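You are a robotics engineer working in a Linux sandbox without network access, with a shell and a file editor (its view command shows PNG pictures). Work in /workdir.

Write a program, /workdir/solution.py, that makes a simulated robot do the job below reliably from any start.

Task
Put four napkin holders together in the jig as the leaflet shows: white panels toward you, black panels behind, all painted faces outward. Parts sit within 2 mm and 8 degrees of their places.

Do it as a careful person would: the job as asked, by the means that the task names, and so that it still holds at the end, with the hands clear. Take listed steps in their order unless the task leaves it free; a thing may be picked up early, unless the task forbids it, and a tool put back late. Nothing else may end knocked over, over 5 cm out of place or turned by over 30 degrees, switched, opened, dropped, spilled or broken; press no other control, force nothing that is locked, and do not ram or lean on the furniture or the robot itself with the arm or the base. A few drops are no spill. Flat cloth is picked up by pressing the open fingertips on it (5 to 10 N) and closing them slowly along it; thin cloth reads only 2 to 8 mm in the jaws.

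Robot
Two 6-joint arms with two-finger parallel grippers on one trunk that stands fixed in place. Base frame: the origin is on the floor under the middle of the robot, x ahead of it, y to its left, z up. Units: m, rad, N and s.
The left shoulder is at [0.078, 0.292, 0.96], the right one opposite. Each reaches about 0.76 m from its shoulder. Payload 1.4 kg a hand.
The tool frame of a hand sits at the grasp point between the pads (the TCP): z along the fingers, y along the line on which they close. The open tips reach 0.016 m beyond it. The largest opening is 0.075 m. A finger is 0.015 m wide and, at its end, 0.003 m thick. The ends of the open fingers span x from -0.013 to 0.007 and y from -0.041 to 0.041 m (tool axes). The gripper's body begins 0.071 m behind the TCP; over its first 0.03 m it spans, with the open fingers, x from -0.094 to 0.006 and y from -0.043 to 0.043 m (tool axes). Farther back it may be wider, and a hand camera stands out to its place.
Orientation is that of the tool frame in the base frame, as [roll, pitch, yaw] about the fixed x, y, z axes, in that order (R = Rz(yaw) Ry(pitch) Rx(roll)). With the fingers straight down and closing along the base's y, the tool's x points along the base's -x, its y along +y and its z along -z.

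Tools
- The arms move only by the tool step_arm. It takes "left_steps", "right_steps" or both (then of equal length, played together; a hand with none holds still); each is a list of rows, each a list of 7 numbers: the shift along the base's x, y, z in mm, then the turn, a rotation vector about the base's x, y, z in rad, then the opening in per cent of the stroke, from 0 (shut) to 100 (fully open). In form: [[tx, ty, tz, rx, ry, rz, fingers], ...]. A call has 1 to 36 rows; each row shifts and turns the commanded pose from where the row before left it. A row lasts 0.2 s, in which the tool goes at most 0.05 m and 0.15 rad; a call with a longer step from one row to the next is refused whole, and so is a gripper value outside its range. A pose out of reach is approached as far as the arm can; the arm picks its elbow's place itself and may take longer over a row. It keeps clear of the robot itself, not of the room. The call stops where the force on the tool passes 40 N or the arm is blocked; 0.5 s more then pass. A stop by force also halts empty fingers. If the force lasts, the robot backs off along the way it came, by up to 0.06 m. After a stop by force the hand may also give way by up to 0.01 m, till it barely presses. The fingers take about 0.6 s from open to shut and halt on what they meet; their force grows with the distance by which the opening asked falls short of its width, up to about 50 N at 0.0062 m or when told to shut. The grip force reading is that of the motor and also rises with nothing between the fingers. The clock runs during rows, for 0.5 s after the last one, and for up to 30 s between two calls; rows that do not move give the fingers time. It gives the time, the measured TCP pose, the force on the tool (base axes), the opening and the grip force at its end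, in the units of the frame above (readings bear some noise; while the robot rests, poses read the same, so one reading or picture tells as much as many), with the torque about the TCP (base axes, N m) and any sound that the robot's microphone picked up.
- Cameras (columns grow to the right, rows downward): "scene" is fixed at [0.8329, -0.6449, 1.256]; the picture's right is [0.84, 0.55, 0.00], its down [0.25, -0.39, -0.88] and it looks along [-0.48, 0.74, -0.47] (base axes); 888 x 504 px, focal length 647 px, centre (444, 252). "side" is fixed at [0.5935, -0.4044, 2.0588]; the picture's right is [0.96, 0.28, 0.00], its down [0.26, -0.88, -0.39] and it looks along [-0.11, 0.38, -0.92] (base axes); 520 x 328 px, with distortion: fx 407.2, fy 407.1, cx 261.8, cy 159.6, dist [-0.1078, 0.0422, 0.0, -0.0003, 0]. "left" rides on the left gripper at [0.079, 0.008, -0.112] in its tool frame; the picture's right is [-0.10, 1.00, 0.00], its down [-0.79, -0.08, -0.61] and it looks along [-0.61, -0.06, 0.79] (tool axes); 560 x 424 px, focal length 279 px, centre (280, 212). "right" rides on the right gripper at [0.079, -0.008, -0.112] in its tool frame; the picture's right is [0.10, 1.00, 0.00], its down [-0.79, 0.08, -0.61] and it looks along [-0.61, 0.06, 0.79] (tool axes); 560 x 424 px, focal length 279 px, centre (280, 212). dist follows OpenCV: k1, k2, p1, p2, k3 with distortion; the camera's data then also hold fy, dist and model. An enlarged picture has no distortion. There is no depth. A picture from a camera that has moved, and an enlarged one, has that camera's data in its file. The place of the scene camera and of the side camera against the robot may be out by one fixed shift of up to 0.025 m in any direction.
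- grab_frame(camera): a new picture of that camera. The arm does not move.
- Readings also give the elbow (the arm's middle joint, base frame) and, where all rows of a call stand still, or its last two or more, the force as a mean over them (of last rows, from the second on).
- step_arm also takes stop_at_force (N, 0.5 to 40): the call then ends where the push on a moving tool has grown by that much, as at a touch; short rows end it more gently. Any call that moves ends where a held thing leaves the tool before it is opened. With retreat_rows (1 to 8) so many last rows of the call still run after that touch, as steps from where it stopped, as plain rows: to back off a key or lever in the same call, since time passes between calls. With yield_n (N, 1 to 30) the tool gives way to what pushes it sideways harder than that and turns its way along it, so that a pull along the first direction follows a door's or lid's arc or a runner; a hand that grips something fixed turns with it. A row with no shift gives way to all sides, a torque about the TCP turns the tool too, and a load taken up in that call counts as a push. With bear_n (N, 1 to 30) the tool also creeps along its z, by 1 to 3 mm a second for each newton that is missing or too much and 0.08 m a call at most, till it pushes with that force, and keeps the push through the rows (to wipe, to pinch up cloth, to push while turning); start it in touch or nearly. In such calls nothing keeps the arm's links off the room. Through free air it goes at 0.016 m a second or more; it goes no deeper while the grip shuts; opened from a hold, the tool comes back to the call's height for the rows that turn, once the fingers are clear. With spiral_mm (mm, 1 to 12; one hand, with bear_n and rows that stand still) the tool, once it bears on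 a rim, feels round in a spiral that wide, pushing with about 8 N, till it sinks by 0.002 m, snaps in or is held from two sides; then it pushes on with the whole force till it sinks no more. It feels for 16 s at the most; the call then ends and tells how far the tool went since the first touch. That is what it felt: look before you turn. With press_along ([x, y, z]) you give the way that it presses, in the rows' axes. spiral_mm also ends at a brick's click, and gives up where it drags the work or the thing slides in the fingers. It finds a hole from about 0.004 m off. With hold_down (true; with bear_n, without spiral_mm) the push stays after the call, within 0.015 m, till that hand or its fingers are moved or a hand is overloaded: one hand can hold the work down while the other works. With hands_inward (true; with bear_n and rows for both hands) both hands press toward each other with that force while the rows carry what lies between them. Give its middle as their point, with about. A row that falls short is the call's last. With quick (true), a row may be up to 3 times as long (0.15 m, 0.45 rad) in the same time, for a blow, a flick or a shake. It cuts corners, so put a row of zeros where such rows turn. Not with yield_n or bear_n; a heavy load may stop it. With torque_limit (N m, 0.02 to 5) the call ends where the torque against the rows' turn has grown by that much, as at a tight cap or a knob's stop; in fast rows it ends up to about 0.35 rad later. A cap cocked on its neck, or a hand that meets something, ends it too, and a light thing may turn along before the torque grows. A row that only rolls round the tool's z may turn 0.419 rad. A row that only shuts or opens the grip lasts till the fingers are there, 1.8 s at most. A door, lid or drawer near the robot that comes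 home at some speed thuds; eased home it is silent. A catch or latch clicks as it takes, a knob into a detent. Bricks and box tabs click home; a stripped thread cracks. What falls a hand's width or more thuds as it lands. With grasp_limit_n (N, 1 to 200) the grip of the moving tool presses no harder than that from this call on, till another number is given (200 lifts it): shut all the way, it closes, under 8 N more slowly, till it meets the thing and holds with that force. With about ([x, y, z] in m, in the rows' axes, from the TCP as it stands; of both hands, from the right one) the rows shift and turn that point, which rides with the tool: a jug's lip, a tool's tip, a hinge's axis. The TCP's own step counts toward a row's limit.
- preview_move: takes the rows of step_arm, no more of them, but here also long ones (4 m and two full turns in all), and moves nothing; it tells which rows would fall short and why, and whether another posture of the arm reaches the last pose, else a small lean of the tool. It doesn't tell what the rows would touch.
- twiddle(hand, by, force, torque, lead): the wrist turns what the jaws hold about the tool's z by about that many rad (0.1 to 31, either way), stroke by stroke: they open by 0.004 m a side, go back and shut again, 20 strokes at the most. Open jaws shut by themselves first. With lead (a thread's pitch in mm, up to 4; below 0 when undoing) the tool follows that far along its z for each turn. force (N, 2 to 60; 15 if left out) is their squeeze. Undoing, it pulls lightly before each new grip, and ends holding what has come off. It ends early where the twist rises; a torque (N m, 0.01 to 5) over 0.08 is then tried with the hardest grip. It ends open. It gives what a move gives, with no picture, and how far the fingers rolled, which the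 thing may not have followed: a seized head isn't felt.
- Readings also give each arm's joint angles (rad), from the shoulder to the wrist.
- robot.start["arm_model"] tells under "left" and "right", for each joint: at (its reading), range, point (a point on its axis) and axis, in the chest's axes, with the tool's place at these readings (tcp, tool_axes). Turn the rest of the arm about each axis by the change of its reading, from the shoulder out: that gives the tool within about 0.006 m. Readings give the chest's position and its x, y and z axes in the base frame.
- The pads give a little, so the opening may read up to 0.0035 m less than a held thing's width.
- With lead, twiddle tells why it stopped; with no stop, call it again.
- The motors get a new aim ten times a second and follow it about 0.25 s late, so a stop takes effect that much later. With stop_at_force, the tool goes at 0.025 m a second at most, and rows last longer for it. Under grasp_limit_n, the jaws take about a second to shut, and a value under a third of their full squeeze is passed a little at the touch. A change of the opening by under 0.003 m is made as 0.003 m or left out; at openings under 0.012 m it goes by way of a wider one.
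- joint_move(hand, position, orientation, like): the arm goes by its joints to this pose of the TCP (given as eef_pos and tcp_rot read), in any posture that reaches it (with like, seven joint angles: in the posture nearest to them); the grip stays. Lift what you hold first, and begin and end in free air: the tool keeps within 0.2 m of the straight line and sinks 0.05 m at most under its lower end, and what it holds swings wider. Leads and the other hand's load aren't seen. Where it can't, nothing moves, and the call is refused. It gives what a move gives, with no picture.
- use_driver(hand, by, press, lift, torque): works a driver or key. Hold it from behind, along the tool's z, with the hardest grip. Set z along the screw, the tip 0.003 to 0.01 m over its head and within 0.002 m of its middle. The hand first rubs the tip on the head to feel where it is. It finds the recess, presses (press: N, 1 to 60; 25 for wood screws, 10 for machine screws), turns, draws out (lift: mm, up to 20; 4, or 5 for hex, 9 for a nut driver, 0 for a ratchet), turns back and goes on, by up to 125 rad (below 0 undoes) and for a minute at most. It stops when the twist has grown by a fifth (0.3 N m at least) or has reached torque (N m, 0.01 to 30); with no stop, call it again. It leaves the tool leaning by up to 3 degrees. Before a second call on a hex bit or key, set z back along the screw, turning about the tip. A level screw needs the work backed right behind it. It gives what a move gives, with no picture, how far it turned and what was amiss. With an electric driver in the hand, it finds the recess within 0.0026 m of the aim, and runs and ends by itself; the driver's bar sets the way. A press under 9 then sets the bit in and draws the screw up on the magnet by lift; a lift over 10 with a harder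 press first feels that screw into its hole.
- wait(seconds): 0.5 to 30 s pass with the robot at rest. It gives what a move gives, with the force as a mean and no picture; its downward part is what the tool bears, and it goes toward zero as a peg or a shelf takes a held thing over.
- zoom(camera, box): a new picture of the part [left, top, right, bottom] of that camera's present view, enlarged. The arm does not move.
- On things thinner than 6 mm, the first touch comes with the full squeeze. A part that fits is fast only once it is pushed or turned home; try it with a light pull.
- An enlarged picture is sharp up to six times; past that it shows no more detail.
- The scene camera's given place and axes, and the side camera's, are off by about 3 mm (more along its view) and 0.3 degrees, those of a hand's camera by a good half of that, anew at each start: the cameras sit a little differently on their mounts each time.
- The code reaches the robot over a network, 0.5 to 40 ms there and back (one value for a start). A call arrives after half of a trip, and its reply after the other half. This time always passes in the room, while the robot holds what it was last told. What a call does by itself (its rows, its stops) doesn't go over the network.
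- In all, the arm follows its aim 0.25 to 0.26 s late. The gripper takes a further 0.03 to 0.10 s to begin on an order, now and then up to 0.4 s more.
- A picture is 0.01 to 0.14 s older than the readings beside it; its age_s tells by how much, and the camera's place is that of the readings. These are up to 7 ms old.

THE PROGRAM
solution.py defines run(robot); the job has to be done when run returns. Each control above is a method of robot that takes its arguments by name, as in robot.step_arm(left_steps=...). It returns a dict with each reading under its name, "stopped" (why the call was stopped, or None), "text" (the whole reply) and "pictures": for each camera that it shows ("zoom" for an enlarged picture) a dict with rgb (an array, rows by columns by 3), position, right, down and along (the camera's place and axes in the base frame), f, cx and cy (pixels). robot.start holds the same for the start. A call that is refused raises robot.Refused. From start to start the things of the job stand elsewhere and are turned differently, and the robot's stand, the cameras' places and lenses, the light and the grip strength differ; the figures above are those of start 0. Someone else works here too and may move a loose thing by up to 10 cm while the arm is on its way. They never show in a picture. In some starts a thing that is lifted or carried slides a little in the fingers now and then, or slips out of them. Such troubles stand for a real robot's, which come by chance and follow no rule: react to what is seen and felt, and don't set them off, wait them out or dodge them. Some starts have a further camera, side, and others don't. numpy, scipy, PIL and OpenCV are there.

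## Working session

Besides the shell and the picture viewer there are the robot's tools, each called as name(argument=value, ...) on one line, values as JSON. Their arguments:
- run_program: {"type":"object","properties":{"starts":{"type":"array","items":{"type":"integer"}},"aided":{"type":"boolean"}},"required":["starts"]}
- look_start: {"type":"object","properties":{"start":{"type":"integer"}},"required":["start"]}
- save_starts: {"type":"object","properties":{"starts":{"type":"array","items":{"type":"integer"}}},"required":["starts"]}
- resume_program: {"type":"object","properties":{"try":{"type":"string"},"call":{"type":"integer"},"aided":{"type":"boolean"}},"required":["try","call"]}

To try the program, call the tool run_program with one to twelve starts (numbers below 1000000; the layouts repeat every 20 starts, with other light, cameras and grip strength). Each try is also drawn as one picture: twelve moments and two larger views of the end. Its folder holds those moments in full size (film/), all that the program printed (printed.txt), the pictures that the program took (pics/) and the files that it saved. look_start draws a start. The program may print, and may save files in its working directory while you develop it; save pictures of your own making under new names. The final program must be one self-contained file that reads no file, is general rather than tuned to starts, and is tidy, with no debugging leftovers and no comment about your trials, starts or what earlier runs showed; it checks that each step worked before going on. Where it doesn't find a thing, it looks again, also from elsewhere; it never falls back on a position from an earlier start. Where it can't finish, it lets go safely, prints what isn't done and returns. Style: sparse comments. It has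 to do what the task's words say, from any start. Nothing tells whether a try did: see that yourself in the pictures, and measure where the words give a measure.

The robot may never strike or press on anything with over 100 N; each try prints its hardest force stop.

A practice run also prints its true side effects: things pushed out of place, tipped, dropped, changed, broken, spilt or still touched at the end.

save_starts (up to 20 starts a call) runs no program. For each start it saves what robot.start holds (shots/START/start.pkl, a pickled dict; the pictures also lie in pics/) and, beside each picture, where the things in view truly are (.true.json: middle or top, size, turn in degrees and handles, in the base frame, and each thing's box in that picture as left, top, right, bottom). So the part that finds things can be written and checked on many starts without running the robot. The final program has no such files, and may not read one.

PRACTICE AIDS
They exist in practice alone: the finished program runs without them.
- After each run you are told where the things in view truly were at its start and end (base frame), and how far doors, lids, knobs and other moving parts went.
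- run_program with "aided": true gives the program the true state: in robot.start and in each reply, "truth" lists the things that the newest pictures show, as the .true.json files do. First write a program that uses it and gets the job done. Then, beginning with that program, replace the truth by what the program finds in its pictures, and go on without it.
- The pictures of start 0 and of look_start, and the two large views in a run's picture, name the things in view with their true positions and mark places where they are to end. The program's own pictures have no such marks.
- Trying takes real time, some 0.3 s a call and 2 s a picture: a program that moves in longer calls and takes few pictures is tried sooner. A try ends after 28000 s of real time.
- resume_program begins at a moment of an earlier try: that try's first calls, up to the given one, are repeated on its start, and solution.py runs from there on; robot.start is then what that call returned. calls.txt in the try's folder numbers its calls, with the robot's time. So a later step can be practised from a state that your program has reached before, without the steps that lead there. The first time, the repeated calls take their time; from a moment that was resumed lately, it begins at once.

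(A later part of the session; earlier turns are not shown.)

```bash
cd /workdir && cat parts/a_head.py parts/b_shapes.py parts/c_vision.py
```

```text
"""Assemble four napkin holders in their jig.

Everything is planned in the station frame: origin on the table under the jig's middle,
x along the panels, y away from the robot, z up.
"""
import functools
import itertools
import math

import cv2
import numpy as np
from scipy.ndimage import gaussian_filter1d, maximum_filter1d
from scipy.sparse.csgraph import dijkstra
from scipy.spatial import ConvexHull
from scipy.spatial.transform import Rotation

MM = 0.001
DEG = math.pi / 180
inv = np.linalg.inv
norm = np.linalg.norm
random = np.random.default_rng(0)


class Setback(Exception):
    """A step did not work out."""


# ---------------------------------------------------------------- poses

def pose(position=(0, 0, 0), turn=(0, 0, 0)):
    T = np.eye(4)
    T[:3, :3] = Rotation.from_rotvec(turn).as_matrix()
    T[:3, 3] = position
    return T


def shift(x=0.0, y=0.0, z=0.0):
    T = np.zeros(np.broadcast(x, y, z).shape + (4, 4)) + np.eye(4)
    T[..., 0, 3], T[..., 1, 3], T[..., 2, 3] = x, y, z
    return T


def rot(axis, angle):
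    i, j = {"x": (1, 2), "y": (2, 0), "z": (0, 1)}[axis]
    T = np.zeros(np.shape(angle) + (4, 4)) + np.eye(4)
    T[..., i, i] = T[..., j, j] = np.cos(angle)
    T[..., j, i], T[..., i, j] = np.sin(angle), -np.sin(angle)
    return T


def carry(T, points):
    if T.ndim == 2:
        return np.asarray(points) @ T[:3, :3].T + T[:3, 3]
    return np.asarray(points) @ T[:, :3, :3].transpose(0, 2, 1) + T[:, None, :3, 3]


def nudged(T, step):
    """T shifted by step[:3] and turned about its own origin by step[3:], in the outer axes."""
    out = pose(T[:3, 3] + step[:3], step[3:])
    out[:3, :3] = out[:3, :3] @ T[:3, :3]
    return out


def gap(A, B):
    """The step that nudges A into B."""
    return np.r_[B[:3, 3] - A[:3, 3], Rotation.from_matrix(B[:3, :3] @ A[:3, :3].T).as_rotvec()]


def spread(shift_mm, turn_deg, frame=np.eye(4)):
    """Covariance of a nudge, from standard deviations along the frame's axes."""
    sigma = np.r_[np.ones(3) * shift_mm * MM, np.ones(3) * turn_deg * DEG]
    axes = np.kron(np.eye(2), frame[:3, :3])
    return axes @ np.diag(sigma ** 2) @ axes.T


def grid(*ticks):
    """All combinations of the ticks, one array for each."""
    return np.array(np.meshgrid(*ticks, indexing="ij"), float).reshape(len(ticks), -1)

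# ---------------------------------------------------------------- shapes

GREEN, GREY, CHAR = (92, 142, 102), (112, 112, 117), (24, 20, 16)
WOOD, HOLLOW, RAW, RIM = (226, 186, 108), (192, 152, 86), (165, 125, 62), (52, 37, 27)
WHITE, SLOT, PAPER, METAL = (235, 230, 215), (45, 40, 32), (225, 222, 210), (50, 48, 45)
PAINT = {"white": (175, 168, 148), "black": (34, 31, 28)}


class Solid:
    """A convex solid: corners, face planes with their colours, and edges (corner, corner, face, face)."""

    def __init__(self, corners, normals, colours, edges=()):
        self.corners, self.normals, self.offsets = corners, normals, (normals @ corners.T).max(1)
        self.colours, self.edges = np.float32(colours), np.array(edges, int)
        self.low, self.high = corners.min(0), corners.max(0)
        self.marking = (self.high - self.low).min() < 0.1 * MM


class Body:
    def __init__(self, solids, T=None, rides=False):
        self.solids, self.T, self.rides = solids, np.eye(4) if T is None else T, rides
        self.corners = np.vstack([solid.corners for solid in solids])


def prism(ring, low, high, top, side, bottom=None, frame=np.eye(4), top_ring=None):
    """A solid over an anticlockwise outline, in millimetres."""
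    n = len(ring)
    lower, upper = np.c_[ring, np.full(n, low)], np.c_[top_ring or ring, np.full(n, high)]
    run = np.roll(lower, -1, axis=0) - lower
    outward = np.cross(run, upper - lower)
    outward = outward / norm(outward, axis=1)[:, None]
    normals = np.vstack([outward, [0, 0, -1], [0, 0, 1]]) @ frame[:3, :3].T
    edges = []
    for i in np.flatnonzero(norm(run, axis=1) > 2.8):
        j = (i + 1) % n
        edges.append((n + i, n + j, i, n + 1))
        if high - low > 0.5 and not top_ring:
            edges.append((i, j, i, n))
        if high - low > 0.5 and outward[i] @ outward[i - 1] < 0.5:
            edges.append((i, n + i, i, (i - 1) % n))
    return Solid(carry(frame, np.vstack([lower, upper]) * MM), normals, [side] * n + [bottom or side, top], edges)


def oblong(x0, x1, y0, y1, radii=(0, 0, 0, 0)):
    ring = []
    for k, (x, y) in enumerate([(x1, y1), (x0, y1), (x0, y0), (x1, y0)]):
        r, diagonal = radii[k], (k + 0.5) * math.pi / 2
        cx, cy = x - r * np.sign(math.cos(diagonal)), y - r * np.sign(math.sin(diagonal))
        turns = (k + np.linspace(0, 1, 6 if r else 1)) * math.pi / 2
        ring += [(cx + r * math.cos(a), cy + r * math.sin(a)) for a in turns]
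    return ring


def mirrors(ring):
    """An outline and its mirror images in both axes."""
    return [[(sx * x, sy * y) for x, y in ring][::sx * sy] for sx in (1, -1) for sy in (1, -1)]


def hull(*boxes):
    """The convex hull of boxes, each given by its x, y and z values in millimetres."""
    corners = np.vstack([grid(*box).T for box in boxes]) * MM
    shell = ConvexHull(corners)
    normals = np.unique(shell.equations[:, :3].round(6), axis=0)
    return Solid(corners[shell.vertices], normals, [METAL] * len(normals))


def moved(solid, T):
    return Solid(carry(T, solid.corners), solid.normals @ T[:3, :3].T, solid.colours, solid.edges)


def skin(solid, spacing):
    """Points along the edges and face diagonals of a solid."""
    faces = ConvexHull(solid.corners).simplices
    pairs = {tuple(sorted(pair)) for face in faces for pair in itertools.combinations(face, 2)}
    lines = [np.linspace(*solid.corners[[a, b]], 2 + int(norm(solid.corners[a] - solid.corners[b]) / spacing))[1:-1]
             for a, b in sorted(pairs)]
    return np.vstack([solid.corners] + lines)


def station_solids():
    solids = [prism(oblong(-135, 135, -95, 95, [7] * 4), 0, 12.2, HOLLOW, CHAR)]
    rims = [oblong(-13.5, 13.5, -95, 95), oblong(-47, 47, -20.5, 20.5), *mirrors(oblong(-47, 47, 71.5, 95))[:2],
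            *mirrors(oblong(81, 135, 71.5, 95, (7, 0, 0, 0))), *mirrors(oblong(81, 135, -20.5, 20.5))[::2],
            *mirrors(oblong(114.5, 135, -71.5, 71.5))[::2]]
    solids += [prism(ring, 12.2, 16, WOOD, CHAR) for ring in rims]
    solids += [prism(ring, 0, 18.9, GREY, CHAR) for ring in mirrors(oblong(167.5, 292.5, -90, 90, [5] * 4))[::2]]
    solids += [prism(ring, 18.9, 18.92, SLOT, SLOT) for y in (24, 72)
               for ring in mirrors(oblong(179, 281, y - 1.6, y + 1.6))]
    solids += [prism(ring, 0, 3, GREY, CHAR) for ring in mirrors(oblong(330, 420, -85, 85, [3] * 4))[::2]]
    solids += [prism(ring, 3, 14.9, GREY, CHAR) for x in (332, 412) for ring in mirrors(oblong(x, x + 6, -83, 83))[::2]]
    return solids


def base_solids():
    """Origin in the middle of the painted top."""
    slots = [prism(ring, 0, 0.02, SLOT, SLOT) for ring in mirrors(oblong(18.7, 37.3, 18.2, 21.8))]
    return [prism(oblong(-50, 50, -25, 25), -5.5, 0, WHITE, CHAR, RAW)] + slots


def panel_solids(colour):
    """Origin in the middle of the lower edge, painted face towards -y."""
    upright = rot("x", 90 * DEG)
    tabs = [prism(oblong(x - 9, x + 9, -5.3, 0), -1.5, 1.5, RAW, RAW, RAW, upright) for x in (-28, 28)]
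    return [prism(oblong(-50, 50, 0, 68.8, (8, 8, 0, 0)), -1.5, 1.5, PAINT[colour], RIM, RAW, upright)] + tabs


def leaflet_solids(half_width=210):
    """Origin in the middle of the front foot."""
    sideways = rot("z", 90 * DEG) @ rot("x", 90 * DEG)
    wedge = prism([(0, 0), (193, 0), (134, 265)], -half_width, half_width, GREEN, PAPER, GREEN, sideways)
    wedge.edges = wedge.edges[np.any(wedge.edges[:, 2:] == 2, axis=1)]
    return [wedge]


def fingertip_solids(opening):
    half = opening / MM / 2 + 0.2
    roots, ends = oblong(-23, 6, half + 0.2, half + 6.3), oblong(-5.3, 5.6, half, half + 3.1)
    return [prism(root, -4, 16, METAL, METAL, top_ring=end) for root, end in zip(mirrors(roots)[:2], mirrors(ends))]


@functools.cache
def finger_solids(opening):
    solids = []
    for side in (1, -1):
        tip, neck, waist, heel, plate = ((xs, side * (opening / MM / 2 + np.array([0, thick])), zs) for xs, thick, zs in [
            ((-6.5, 5.6), 3.2, 16), ((-27, 6.5), 8, -6), ((-47, 7), 24, -24), ((-60, 7), 34, -36),
            ((-93, 7), 34, (-42, -60))])
        solids += [hull(tip, neck), hull(neck, waist), hull(waist, heel, plate)]
    return solids


SHAPES = {"base": base_solids(), "white": panel_solids("white"), "black": panel_solids("black")}
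PALM = [hull(((-95, 7), (-44, 44), (-60, -101))), hull(((-80, -8), (-36, 36), (-101, -166))),
        hull(((76, 106), (-22, 22), (-112, -144))), hull(((-8, 80), (-16, 16), (-118, -140)))]
LINKS = [hull(((-35, 35), (-48, 48), (-40, 298))),
         hull(((-35, 35), (-40, 40), (-35, 35)), (-85, (-30, 30), (-10, 40)), ((-32, 32), (-36, 36), (220, 284))),
         hull(((-32, 32), (-40, 40), (-106, -42)), ((-90, 34), (-34, 34), (-32, 32)))]
TRUNK = [hull(((-100, 125), (-390, 390), (-105, -41))), hull(((-35, 35), (-35, 35), (-41, 900))),
         hull(((-90, 90), (-90, 90), (-900, -105)))]


def clearance(points, margins, bodies, enough=20 * MM):
    """For each row of points, the least room to the table and the bodies beyond the points' margins."""
    flat, need = points.reshape(-1, 3), np.broadcast_to(margins, points.shape[:2]).ravel()
    room = np.minimum(flat[:, 2] - need, enough)
    x, y, z = np.ascontiguousarray(flat.T)
    reach = need.max() + enough
    for body in bodies:
        corners = carry(body.T, body.corners)
        low, high = corners.min(0) - reach, corners.max(0) + reach
        near = np.flatnonzero((z < high[2]) & (x > low[0]) & (x < high[0]) & (y > low[1]) & (y < high[1]) & (z > low[2]))
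        local = carry(inv(body.T), flat[near])
        for solid in body.solids:
            if len(near) and not solid.marking:
                beyond = np.maximum(np.maximum(solid.low - local, local - solid.high), 0)
                outside = np.sqrt(np.einsum("nk,nk->n", beyond, beyond))
                close = np.flatnonzero(outside < reach)
                distance = (local[close] @ solid.normals.T - solid.offsets).max(1)
                distance = np.where(outside[close] > 0, np.maximum(distance, outside[close]), distance)
                room[near[close]] = np.minimum(room[near[close]], distance - need[near[close]])
    return room.reshape(points.shape[:2]).min(1)

# ---------------------------------------------------------------- fitting shapes to pictures

HUES = np.float32(2.2 * np.eye(3) - 0.5)


class View:
    """A picture, its lens and the camera's pose."""

    def __init__(self, picture):
        self.rgb = np.ascontiguousarray(picture["rgb"][..., :3], np.float32)
        self.size = np.array(self.rgb.shape[1::-1])
        self.f = picture["f"]
        self.centre = np.array([picture["cx"], picture["cy"]]) - 0.5
        axes = np.array([picture[k] for k in ("right", "down", "along")]).T
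        self.stated = pose(picture["position"], Rotation.from_matrix(axes).as_rotvec())
        self.T = self.stated
        self.covers = []

    def project(self, points):
        local = (np.asarray(points) - self.T[:3, 3]) @ self.T[:3, :3]
        depth = local[..., 2]
        return self.centre + self.f * local[..., :2] / np.maximum(depth, 1e-3)[..., None], depth

    def rays(self, pixels):
        flat = (pixels - self.centre) / self.f
        return flat @ self.T[:3, :2].T + self.T[:3, 2]

    def box(self, points, least=100):
        """The part of the picture, in its own proportions, that holds these points."""
        pixels = np.clip(self.project(points)[0], 0, self.size)
        extent = self.size * np.clip((np.ptp(pixels, axis=0) / self.size).max() * 1.15, least / self.size[0], 1)
        corner = np.clip((pixels.min(0) + pixels.max(0) - extent) / 2, 0, self.size - extent)
        return np.r_[corner, corner + extent]

    def holds(self, pixels, margin=0):
        return np.all((pixels >= margin) & (pixels <= self.size - 1 - margin), axis=-1)

    def sample(self, pixels, blur=0.0):
        image = cv2.GaussianBlur(self.rgb, (0, 0), blur) if blur else self.rgb
        return cv2.remap(image, pixels.astype(np.float32), None, cv2.INTER_LINEAR, borderMode=cv2.BORDER_REPLICATE)

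    def cast(self, pixels, bodies):
        """Depth, colour and index of the body that each pixel meets first."""
        flat = pixels.reshape(-1, 2)
        rays = self.rays(flat)
        depth = np.where(rays[:, 2] < 0, self.T[2, 3] / np.maximum(-rays[:, 2], 1e-9), 1e9)
        colour = np.tile(np.float32(GREEN), (len(flat), 1))
        owner = np.full(len(flat), -1)
        for index, body in enumerate(bodies):
            eye = carry(inv(body.T), self.T[:3, 3])
            for solid in body.solids:
                corners, ahead = self.project(carry(body.T, solid.corners))
                if ahead.max() <= 0:
                    continue
                near = np.arange(len(flat))
                if ahead.min() > 1e-3:
                    low, high = corners.min(0), corners.max(0)
                    if np.any(high < -50) or np.any(low > self.size + 50):
                        continue
                    x, y = flat.T
                    near = np.flatnonzero((x >= low[0]) & (x <= high[0]) & (y >= low[1]) & (y <= high[1]))
                slope = rays[near] @ (body.T[:3, :3] @ solid.normals.T)
                reach = (solid.offsets - solid.normals @ eye) / np.where(slope == 0, 1e-12, slope)
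                entry = np.where(slope < 0, reach, -np.inf)
                first = entry.max(1)
                hit = (first > 0) & (first < depth[near]) & (first <= np.where(slope >= 0, reach, np.inf).min(1))
                depth[near[hit]] = first[hit]
                colour[near[hit]] = solid.colours[entry[hit].argmax(1)]
                owner[near[hit]] = index
        shape = pixels.shape[:-1]
        return depth.reshape(shape), colour.reshape(*shape, 3), owner.reshape(shape)

    def shows(self, points, bodies, slack=1 * MM):
        pixels, depth = self.project(points)
        free = self.cast(pixels, bodies + self.covers)[0] > depth - slack
        return free & self.holds(pixels) & (depth > 0.02)


def outline(view, body, spacing):
    """Points on the edges of a body that face the camera, and the edges' directions."""
    points, tangents = [np.zeros((0, 3))], [np.zeros((0, 3))]
    eye = carry(inv(body.T), view.T[:3, 3])
    for solid in body.solids:
        if not len(solid.edges):
            continue
        facing = solid.normals @ eye > solid.offsets
        edges = solid.edges[facing[solid.edges[:, 2]] | facing[solid.edges[:, 3]]]
        corners = carry(body.T, solid.corners)
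        pixels, depth = view.project(corners)
        for a, b in edges[:, :2]:
            length = min(norm(pixels[a] - pixels[b]), 3000)
            if max(depth[a], depth[b]) > 0.02 and length > 7:
                count = max(1, round(length / spacing))
                share = (np.arange(count) + 0.5) / count
                points.append(corners[a] + share[:, None] * (corners[b] - corners[a]))
                tangents.append(np.tile(corners[b] - corners[a], (count, 1)))
    return np.vstack(points), np.vstack(tangents)


class Edges:
    """Visible edge points of some bodies, with how well the picture matches at each sideways slip."""

    def __init__(self, view, targets, scene, reach, spacing=9):
        self.view = view
        step = max(0.5, reach / 20)
        found = [outline(view, body, spacing) for body in targets]
        points, tangents = (np.vstack(part) for part in zip(*found))
        seen = view.shows(points, scene, 0.4 * MM) & view.holds(view.project(points)[0], 5)
        points, tangents = points[seen], tangents[seen]
        pixels = view.project(points)[0]
        along = view.project(points + 1e-4 * tangents / norm(tangents, axis=1)[:, None])[0] - pixels
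        along /= norm(along, axis=1)[:, None] + 1e-12
        across = along[:, ::-1] * [1, -1]

        window = np.hanning(18)[1:-1]
        line = pixels[:, None] + across[:, None] * (np.arange(-8, 9) * step)[:, None]
        _, colour, owner = view.cast(line, scene + view.covers)
        expected = np.diff(gaussian_filter1d(colour @ HUES, 1.6, axis=1, mode="nearest"), axis=1)
        power = np.einsum("nkc,k->n", expected ** 2, window)
        keep = (power > 150) & np.all(owner < len(scene), axis=1)
        self.points, self.pixels, self.across = points[keep], pixels[keep], across[keep]

        count = int(np.ceil(reach / step))
        self.step, self.slips = step, np.arange(-count, count + 1) * step
        self.match = self.strength = np.zeros((0, len(self.slips)))
        if not keep.any():
            return
        line = self.pixels[:, None] + self.across[:, None] * (np.arange(-8 - count, 9 + count) * step)[:, None]
        sideways = along[keep][:, None] * 2
        profile = view.sample(np.vstack([line - sideways, line, line + sideways]), 1.2 * step)
        profile = np.diff(profile.reshape(3, *line.shape[:2], 3).mean(0) @ HUES, axis=1)
        frames = np.lib.stride_tricks.sliding_window_view(profile, 16, axis=1)
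        unit = expected[keep] * window[:, None] / np.sqrt(power[keep])[:, None, None]
        self.strength = np.einsum("nsck,nkc->ns", frames, unit)
        energy = np.einsum("nsck,k->ns", frames ** 2, window)
        self.match = self.strength / np.sqrt(energy + 12 + 0.02 * power[keep, None])

    def jacobian(self, pivot):
        """Sideways slip of each point, in pixels, for a nudge about the pivot."""
        view = self.view
        depth = view.project(self.points)[1]
        axial = np.einsum("nk,nk->n", self.across, self.pixels - view.centre)
        pull = (view.f * self.across @ view.T[:3, :2].T - axial[:, None] * view.T[:3, 2]) / depth[:, None]
        return np.hstack([pull, np.cross(self.points - pivot, pull)])

    def peaks(self):
        """The best slip of each point and its weight."""
        middle = self.strength[:, 1:-1]
        summit = (middle >= self.strength[:, :-2]) & (middle > self.strength[:, 2:])
        merit = np.where(summit, self.match[:, 1:-1] - 0.2 * (self.slips[1:-1] / self.slips[-1]) ** 2, -1)
        best = merit.argmax(1) + 1
        rows = np.arange(len(best))
        low, top, high = (self.strength[rows, best + k] for k in (-1, 0, 1))
        fine = np.clip(0.5 * (high - low) / np.maximum(2 * top - low - high, 1e-9), -0.5, 0.5)
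        weight = np.clip((self.match[rows, best] - 0.4) / 0.4, 0, 1) * summit[rows, best - 1]
        return self.slips[best] + fine * self.step, weight


def vote(sets, pivot, prior):
    """The nudge within the prior that most edge points agree on."""
    root = np.linalg.cholesky(prior + 1e-14 * np.eye(6))
    J = np.vstack([e.jacobian(pivot) / e.step for e in sets]) @ root
    table = np.vstack([np.clip(e.match, 0, None) ** 2 for e in sets])
    table = np.pad(table, ((0, 0), (1, 1)))
    pick = np.linspace(0, len(J) - 1, min(len(J), 300)).astype(int)
    J, table = np.float32(J[pick]), table[pick]
    _, gains, axes = np.linalg.svd(J / math.sqrt(len(J)), full_matrices=False)
    middles = np.arange(len(J)) * table.shape[1] + table.shape[1] // 2

    def best(tries, width, count):
        wide = np.float32(gaussian_filter1d(maximum_filter1d(table, width, axis=1), width / 3, axis=1))
        slips = np.clip(np.rint(np.float32(tries) @ J.T), -(table.shape[1] // 2), table.shape[1] // 2)
        score = wide.ravel()[slips.astype(np.int32) + middles].mean(1) - 0.002 * (tries ** 2).sum(1)
        return tries[np.argsort(-score)[:count]]

    count = int(np.clip(40 * np.prod(np.maximum(gains, 1)), 1000, 20000))
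    tries = best(random.normal(size=(count, 6)) * np.minimum(1.3, gains) @ axes, 5, 60)
    for width in (5, 5, 3, 3, 3, 3, 1, 1, 1):
        jitter = random.normal(size=(15 * len(tries), 6)) * np.minimum(0.7, 0.25 * (width + 0.5) / gains) @ axes
        tries = best(np.vstack([tries, np.repeat(tries, 15, axis=0) + jitter]), width, 20 + 8 * width)
    return root @ tries[0]


class Fit:
    """Outcome of a fit: how many of the visible edge points agree, and what they pin down."""

    def __init__(self, count=0, total=0, information=np.zeros((6, 6)), pull=np.zeros(6)):
        self.count, self.total, self.share = count, total, count / max(total, 1)
        self.information, self.pull = information, pull


def fit(views, targets, scene, get, put, prior, spacing=9):
    """Align the targets' edges with the pictures by changing the one pose that get and put handle."""
    start = get()
    sets = [Edges(view, targets, scene, 2, 2 * spacing) for view in views]
    J = np.vstack([e.jacobian(start[:3, 3]) for e in sets])
    if len(J) < 6:
        return Fit()
    doubt = np.percentile(np.sqrt(np.einsum("ni,ij,nj->n", J, prior, J)), 80)
    for scale in (1, 0.3):
        if doubt * scale > (1.5 if scale == 1 else 2.5):
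            sets = [Edges(view, targets, scene, np.clip(3 * doubt * scale, 8, 70), 1.3 * spacing) for view in views]
            if sum(len(e.points) for e in sets) < 6:
                return Fit()
            put(nudged(get(), vote(sets, get()[:3, 3], prior * scale ** 2)))
    stiffness = inv(prior)
    result = Fit()
    for reach in (8, 5, 3) if doubt > 6 else (5, 3):
        now = get()
        sets = [Edges(view, targets, scene, reach, spacing) for view in views]
        J = np.vstack([e.jacobian(now[:3, 3]) for e in sets])
        if len(J) < 6:
            return Fit()
        slip, merit = (np.concatenate(part) for part in zip(*(e.peaks() for e in sets)))
        step = np.zeros(6)
        for width in np.geomspace(reach / 2, 0.5, 8):
            weight = merit / (1 + ((slip - J @ step) / width) ** 2) ** 2
            weight /= 0.5 ** 2 + weight.sum() * 0.06 ** 2
            information, pull = J.T @ (J * weight[:, None]), J.T @ (weight * slip)
            step = np.linalg.solve(information + stiffness, pull - stiffness @ gap(start, now))
        put(nudged(now, step))
        good = (abs(slip - J @ step) < 1.0) & (merit > 0.3)
        result = Fit(good.sum(), len(good), information, pull + information @ gap(start, now))
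    return result


def fit_body(views, body, scene, prior):
    scene = scene if body in scene else scene + [body]
    return fit(views, [body], scene, lambda: body.T, lambda T: setattr(body, "T", T), prior, 6)


def fit_camera(views, targets, scene, prior):
    """Correct the pose that these views share. The prior is about the camera's own place."""
    start = views[0].T
    covers = [(cover, inv(start) @ cover.T) for cover in views[0].covers if cover.rides]

    def put(ghost):
        for view in views:
            view.T = start @ inv(ghost) @ start
        for cover, mount in covers:
            cover.T = views[0].T @ mount

    # Moving the camera one way is moving the world the other.
    result = fit(views, targets, scene, lambda: start @ inv(views[0].T) @ start, put, prior)
    result.pull = -result.pull
    return result
```

```bash
cd /workdir && cat parts/d_arm.py
```

```text
# ---------------------------------------------------------------- the arms

SHOULDER, UPPER, FORE, LINK, FLANGE = 0.02, 0.264, 0.25224, 0.074, shift(0.044, 0, 0.1662)
LOWEST = np.array([-2.0, -1.45, 0.22, -1.22, -1.45, -1.99])
HIGHEST = np.array([2.0, 1.98, 2.72, 1.72, 1.45, 1.99])
LEVERS = np.array([0.5, 0.5, 0.4, 0.25, 0.2, 0.12])
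STROKE = 0.075
TRANSIT = 12 * MM
PALM_SKIN = np.vstack([skin(solid, 30 * MM) for solid in PALM])
LINK_SKINS = [skin(solid, 60 * MM) for solid in LINKS]
FINGER_SKIN = np.vstack([skin(solid, step * MM) for solid, step in zip(finger_solids(0), (9, 16, 30))])


def forward(q):
    """Frames of upper arm, forearm, wrist and tool, from the arm's root."""
    swing, lift, elbow, pitch, yaw, roll = np.moveaxis(q, -1, 0)
    upper = rot("z", swing) @ shift(SHOULDER) @ rot("y", lift)
    fore = upper @ shift(z=UPPER) @ rot("y", elbow)
    wrist = fore @ shift(z=FORE) @ rot("y", pitch) @ shift(z=LINK)
    return upper, fore, wrist, wrist @ rot("x", yaw) @ rot("z", roll) @ FLANGE


def inverse(T):
    """Joint angles for tool poses; out of reach the elbow comes out negative."""
    x, y, z = np.moveaxis((T @ inv(FLANGE))[..., :3, 3], -1, 0)
    swing = np.arctan2(y, x)
    M = rot("z", -swing) @ T
    tip = np.arctan2(M[..., 0, 2], M[..., 2, 2]) % (2 * math.pi)
    out, up = np.hypot(x, y) - SHOULDER - LINK * np.sin(tip), z - LINK * np.cos(tip)
    cosine = (out ** 2 + up ** 2 - UPPER ** 2 - FORE ** 2) / (2 * UPPER * FORE)
    elbow = np.arccos(np.clip(cosine, -1, 1)) + np.minimum(1 - cosine, 0)
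    lift = np.arctan2(out, up) - np.arctan2(FORE * np.sin(elbow), UPPER + FORE * np.cos(elbow))
    yaw, roll = -np.arcsin(np.clip(M[..., 1, 2], -1, 1)), np.arctan2(M[..., 1, 0], M[..., 1, 1])
    return np.stack([swing, lift, elbow, tip - lift - elbow, yaw, roll], -1)


def leeway(q):
    """How far joint angles are from their nearest limit."""
    return np.minimum(q - LOWEST, HIGHEST - q).min(-1)


def hand_skin(opening):
    """Points on a hand, and the room that each needs: least at the fingertips."""
    finger = FINGER_SKIN + [0, opening / 2, 0]
    points = np.vstack([finger, finger * [1, -1, 1], PALM_SKIN])
    return points, np.clip(0.09 * (15 * MM - points[:, 2]), 0, 8 * MM)


class Rig:
    """Kalman filter for where the station stands and how each arm differs from its readings.

    Each arm has joint offsets, sag under its own weight, play that changes as it moves, and a tool offset.
    """
    PLAY = np.array([0.2, 0.15, 0.2, 0.25, 0.3, 0.3]) * DEG
    BACKLASH = np.array([0.15, 0.03, 0.03, 0.05, 0.3, 0.15]) * DEG

    def __init__(self, station, rough):
        arm = np.r_[[2.2 * DEG] * 6, [0.8 * DEG] * 3, self.PLAY, [1 * MM] * 3, [0.2 * DEG] * 3]
        self.station, self.state = station, np.zeros(48)
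        place, turn = (25 * MM, 3 * DEG) if rough else (13 * MM, 0.5 * DEG)
        self.cov = np.diag(np.r_[place, place, 2 * MM, 0.05 * DEG, 0.05 * DEG, turn, arm, arm] ** 2)

    def floor(self, state=None):
        """The robot's base frame, seen from the station."""
        return inv(nudged(self.station, (self.state if state is None else state)[:6]))

    @staticmethod
    def slant(q, own):
        lift, fore, tip = (np.sin(q[..., 1:k].sum(-1)) for k in (2, 3, 4))
        loads = np.stack([0.6 * lift + 0.4 * fore, fore, tip], -1)
        return own[:6] + own[9:15] + (loads * own[6:9]) @ np.eye(6)[1:4]

    def frames(self, arm, q, state=None):
        own = (self.state if state is None else state)[arm.block]
        root = self.floor(state) @ arm.root
        *links, tool = (root @ T for T in forward(q + self.slant(q, own)))
        return *links, tool @ pose(own[15:18], own[18:])

    def joints(self, arm, tool):
        own = self.state[arm.block]
        q = inverse(inv(self.floor() @ arm.root) @ tool @ inv(pose(own[15:18], own[18:])))
        reading = q - self.slant(q - self.slant(q, own), own)
        reading[..., 2] = np.where(q[..., 2] > 0.1, reading[..., 2], np.minimum(q[..., 2], reading[..., 2]))
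        return reading

    def moved(self, arm, change):
        play = np.arange(9, 15) + arm.block.start
        keep = np.ones(len(self.state))
        keep[play] = np.exp(-abs(change) / 0.4 - norm(change) / 2)
        self.state *= keep
        self.cov *= np.outer(keep, keep)
        self.cov[play, play] += (1 - keep[play] ** 2) * self.PLAY ** 2 + np.minimum(abs(change), self.BACKLASH) ** 2

    def sensitivity(self, arm):
        """How the hand camera's pose depends on the state."""
        H, now = np.zeros((6, len(self.state))), arm.tool @ arm.mount
        for k in np.r_[:6, arm.block]:
            H[:, k] = gap(now, self.frames(arm, arm.q, self.state + 1e-5 * np.eye(48)[k])[-1] @ arm.mount) / 1e-5
        return H

    def loosened(self, arm):
        play, cov = np.arange(9, 15) + arm.block.start, self.cov.copy()
        cov[play, play] += (0.8 * DEG) ** 2
        return cov

    def absorb(self, cov, H, result):
        gain = cov @ H.T @ inv(np.eye(6) + result.information @ H @ cov @ H.T)
        self.state += gain @ result.pull
        cov = cov - gain @ result.information @ H @ cov
        self.cov = (cov + cov.T) / 2


class Arm:
    def __init__(self, cell, side):
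        self.cell, self.robot, self.side = cell, cell.robot, side
        sign = 1 if side == "left" else -1
        self.block = slice(6, 27) if side == "left" else slice(27, 48)
        self.root = shift(*self.robot.start["chest position"]) @ shift(0.06, 0.3 * sign)
        self.rest = np.array([0.35 * sign, -0.2, 1.5, 1.6, 0, 0])
        self.read(self.robot.start)
        self.lens = View(self.robot.start["pictures"][side])
        self.mount = inv(self.reading) @ self.lens.stated
        self.asked, self.load, self.grasp, self.calibrated = STROKE, None, None, False

    def read(self, reply):
        turn = Rotation.from_euler("xyz", reply[self.side + "_tcp_rot"]).as_rotvec()
        self.reading = pose(reply[self.side + "_eef_pos"], turn)
        self.q = inverse(inv(self.root) @ self.reading)
        self.opening = reply[self.side + "_opening"]

    @property
    def tool(self):
        return self.cell.rig.frames(self, self.q)[-1]

    @property
    def cargo(self):
        return None if self.load is None else carry(inv(self.grasp), self.load.skin)

    def joints(self, tool):
        return self.cell.rig.joints(self, tool)

    def bodies(self, q=None):
        *links, tool = self.cell.rig.frames(self, self.q if q is None else q)
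        return [Body(finger_solids(round(self.opening, 3)) + PALM, tool)] + [Body([s], T) for s, T in zip(LINKS, links)]

    def room(self, q, bodies, opening=None, cargo=None):
        """Clearance of the arm at each of these joint angles. Cargo is points that ride with the tool."""
        *links, tool = self.cell.rig.frames(self, q)
        points, margins = hand_skin(self.opening if opening is None else opening)
        if cargo is not None:
            points, margins = np.vstack([points, cargo]), np.r_[margins, np.zeros(len(cargo))]
        limbs = np.hstack([carry(T, points) for T, points in zip(links[1:], LINK_SKINS[1:])])
        room = clearance(np.hstack([carry(tool, points), limbs]), np.r_[margins, [8 * MM] * limbs.shape[1]], bodies)
        for solid, T in zip(LINKS[:2], links):
            local = carry(inv(T) @ tool, points[points[:, 2] > -0.146][::2])
            room = np.minimum(room, 2 * TRANSIT + 4 * (local @ solid.normals.T - solid.offsets).max(2).min(1))
        return room

    # -- moving

    def step(self, rows, **options):
        rows = [[*map(float, row[:3] / MM), *map(float, row[3:]), 100 * (self.asked / STROKE)] for row in np.array(rows)]
        for k in range(0, len(rows), 36):
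            reply = self.robot.step_arm(**{self.side + "_steps": rows[k:k + 36]}, **options)
            self.cell.note(reply)
            if reply["stopped"]:
                return reply["stopped"]
        return None

    def trace(self, readings, **options):
        """Run through tool poses as the motors read them, the first being the present one."""
        return self.step([gap(A, B) for A, B in zip(readings, readings[1:])], **options)

    def jog(self, steps, **options):
        """Shift and turn the commanded pose by steps in the station's axes."""
        return self.step(np.array(steps) @ np.kron(np.eye(2), self.cell.rig.floor()[:3, :3]), **options)

    def grip(self, opening, **options):
        self.asked = min(opening, STROKE)
        self.step(np.zeros((3, 6)), **options)

    def move(self, goal, pace=15 * MM, **options):
        """Go straight to a tool pose, or shift by as much if the arm is held back."""
        end = self.root @ forward(self.joints(goal))[-1]
        change = gap(self.reading, end)
        count = 1 + int(max(norm(change[:3]) / pace, norm(change[3:]) / 0.08))
        return self.step([change / count] * count, **options)

    def sweep(self, q):
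        """Go straight in joint space, easing in and out."""
        change = q - self.q
        count = 2 + int(max(abs(change) @ LEVERS / 0.04, abs(change).sum() / 0.1))
        shares = np.linspace(0, 1, count + 1)
        shares -= 0.4 * np.sin(2 * math.pi * shares) / (2 * math.pi)
        return self.trace(self.root @ forward(self.q + shares[:, None] * change)[-1])

    def route(self, goal, bodies):
        """Joint angles to pass on a free way to the goal."""
        cargo = self.cargo
        ends = self.room(np.array([self.q, goal]), bodies, cargo=cargo)

        def free(a, b):
            line = np.linspace(a, b, 2 + int(abs(b - a) @ LEVERS / 0.015))
            need = np.full(len(line), TRANSIT)
            for q, room in zip((self.q, goal), ends):
                need = np.minimum(need, room - 1 * MM + 0.1 * abs(line - q) @ LEVERS)
            return np.all(self.room(line, bodies, cargo=cargo) >= need)

        if free(self.q, goal):
            return [goal]
        for scatter in (0.12, 0.3, 0.6):
            mix = np.clip(random.uniform(-0.3, 1.3, (200, 1)), 0, 1)
            vias = self.q + mix * (goal - self.q) + scatter * (random.normal(size=(200, 6)) - [0, 1, 0, 0, 0, 0])
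            vias = vias[leeway(vias) > 0]
            nodes = np.vstack([self.q, goal, vias[self.room(vias, bodies, cargo=cargo) > 1.5 * TRANSIT][:50]])
            lengths = norm((nodes[:, None] - nodes) * LEVERS, axis=2) + 0.05
            lengths[0, 1] = lengths[1, 0] = np.inf
            sound = set()
            for _ in range(120):
                before = dijkstra(lengths, indices=1, return_predecessors=True)[1]
                if before[0] < 0:
                    break
                way = [0]
                while way[-1] != 1:
                    way.append(before[way[-1]])
                for a, b in zip(way, way[1:]):
                    if (a, b) not in sound and not free(nodes[a], nodes[b]):
                        lengths[a, b] = lengths[b, a] = np.inf
                        break
                    sound.add((a, b))
                else:
                    return nodes[way[1:]]
        raise Setback(f"no free way for the {self.side} arm")

    def travel(self, goal):
        for q in self.route(goal, self.cell.obstacles(self)):
            stopped = self.sweep(q)
            if stopped:
                raise Setback(f"the {self.side} arm was stopped on its way: {stopped}")
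        if abs(goal - self.q) @ LEVERS > 8 * MM:
            self.sweep(goal)

    def park(self):
        if abs(self.rest - self.q) @ LEVERS > 0.04:
            self.travel(self.rest)

    # -- looking

    def place_view(self, view):
        tool = self.tool
        view.T = tool @ self.mount
        view.covers = [Body(finger_solids(round(self.opening, 3)) + PALM[:1], tool, rides=True)] + self.other.bodies()
        return view

    def shoot(self, box=None):
        return self.place_view(self.cell.shoot(self.side, box))

    def frame(self, points, least=100):
        self.lens.T = self.tool @ self.mount
        return self.lens.box(points, least)

    def calibrate(self):
        """Find the fingertips in the hand's own picture, and from them how the camera is mounted."""
        view = self.shoot([170, 120, 390, 280])
        view.covers = []
        tips = Body(fingertip_solids(self.opening), self.tool)
        result = fit_body([view], tips, self.cell.scene(), spread(2.2, 0.05))
        if result.share > 0.7 and result.count > 40:
            self.mount, self.calibrated = inv(tips.T) @ view.T, True

    def locate(self, box=None):
        """Take a picture and correct the arm's place by the station's edges in it."""
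        cell, rig, view = self.cell, self.cell.rig, self.shoot(box)
        H = rig.sensitivity(self)
        for cov in (rig.cov, rig.loosened(self)):
            self.place_view(view).covers += [Body(arm.load.solids, arm.load.T, arm is self) for arm in cell.arms if arm.load]
            result = fit_camera([view], [cell.station], cell.scene(), H @ cov @ H.T + spread(0.3, 0.06))
            unsure = np.trace((H @ cov @ H.T)[:3, :3]) > (12 * MM) ** 2
            view.placed = result.share > 0.55 and result.count > (170 if unsure else 40)
            if view.placed:
                rig.absorb(cov, H, result)
                cell.sync()
            if view.placed or result.total < 80:
                break
        return self.place_view(view)

    def viewpoints(self, target, span=(0.18, 0.3), facing=(0, 0, 1), bodies=()):
        """Joint angles from which the camera has a clear sight of the target points, best first."""
        count, middle = 3000, np.mean(target, axis=0)
        away = facing + random.normal(size=(count, 3)) * random.uniform(0.1, 0.8, (count, 1))
        away /= norm(away, axis=1)[:, None]
        distance = span[0] + (span[1] - span[0]) * random.exponential(0.6, count)
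        eye = middle + away * distance[:, None]
        camera = shift(*eye.T) @ rot("z", np.arctan2(away[:, 1], away[:, 0])) @ rot("y", np.arccos(away[:, 2]) - math.pi)
        camera = camera @ rot("z", random.uniform(-math.pi, math.pi, count)) @ rot("x", -0.38)
        q = self.joints(camera @ inv(self.mount))
        cost = (2 * (1 - away @ facing) + 6 * np.maximum(distance - span[1], 0) + distance
                + 0.4 * abs(q - self.q) @ LEVERS + 0.1 * abs(q[:, 4]))
        order = [k for k in np.argsort(cost) if leeway(q[k]) > 0.1][:150]
        if not order:
            return
        obstacles = self.cell.obstacles(self) + list(bodies)
        for k, room in zip(order, self.room(q[order], obstacles, cargo=self.cargo)):
            sight = np.linspace(eye[k], target, 40)[:-2].reshape(1, -1, 3)
            if room > 1.6 * TRANSIT and clearance(sight, 0, obstacles, 1 * MM)[0] > 0:
                yield q[k]

    def face(self, target, **wishes):
        """Go where the target points are in sight, and look."""
        for q in itertools.islice(self.viewpoints(target, **wishes), 3):
            try:
                self.travel(q)
            except Setback:
                continue
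            return self.locate()
        raise Setback(f"the {self.side} hand has no view of it")
```

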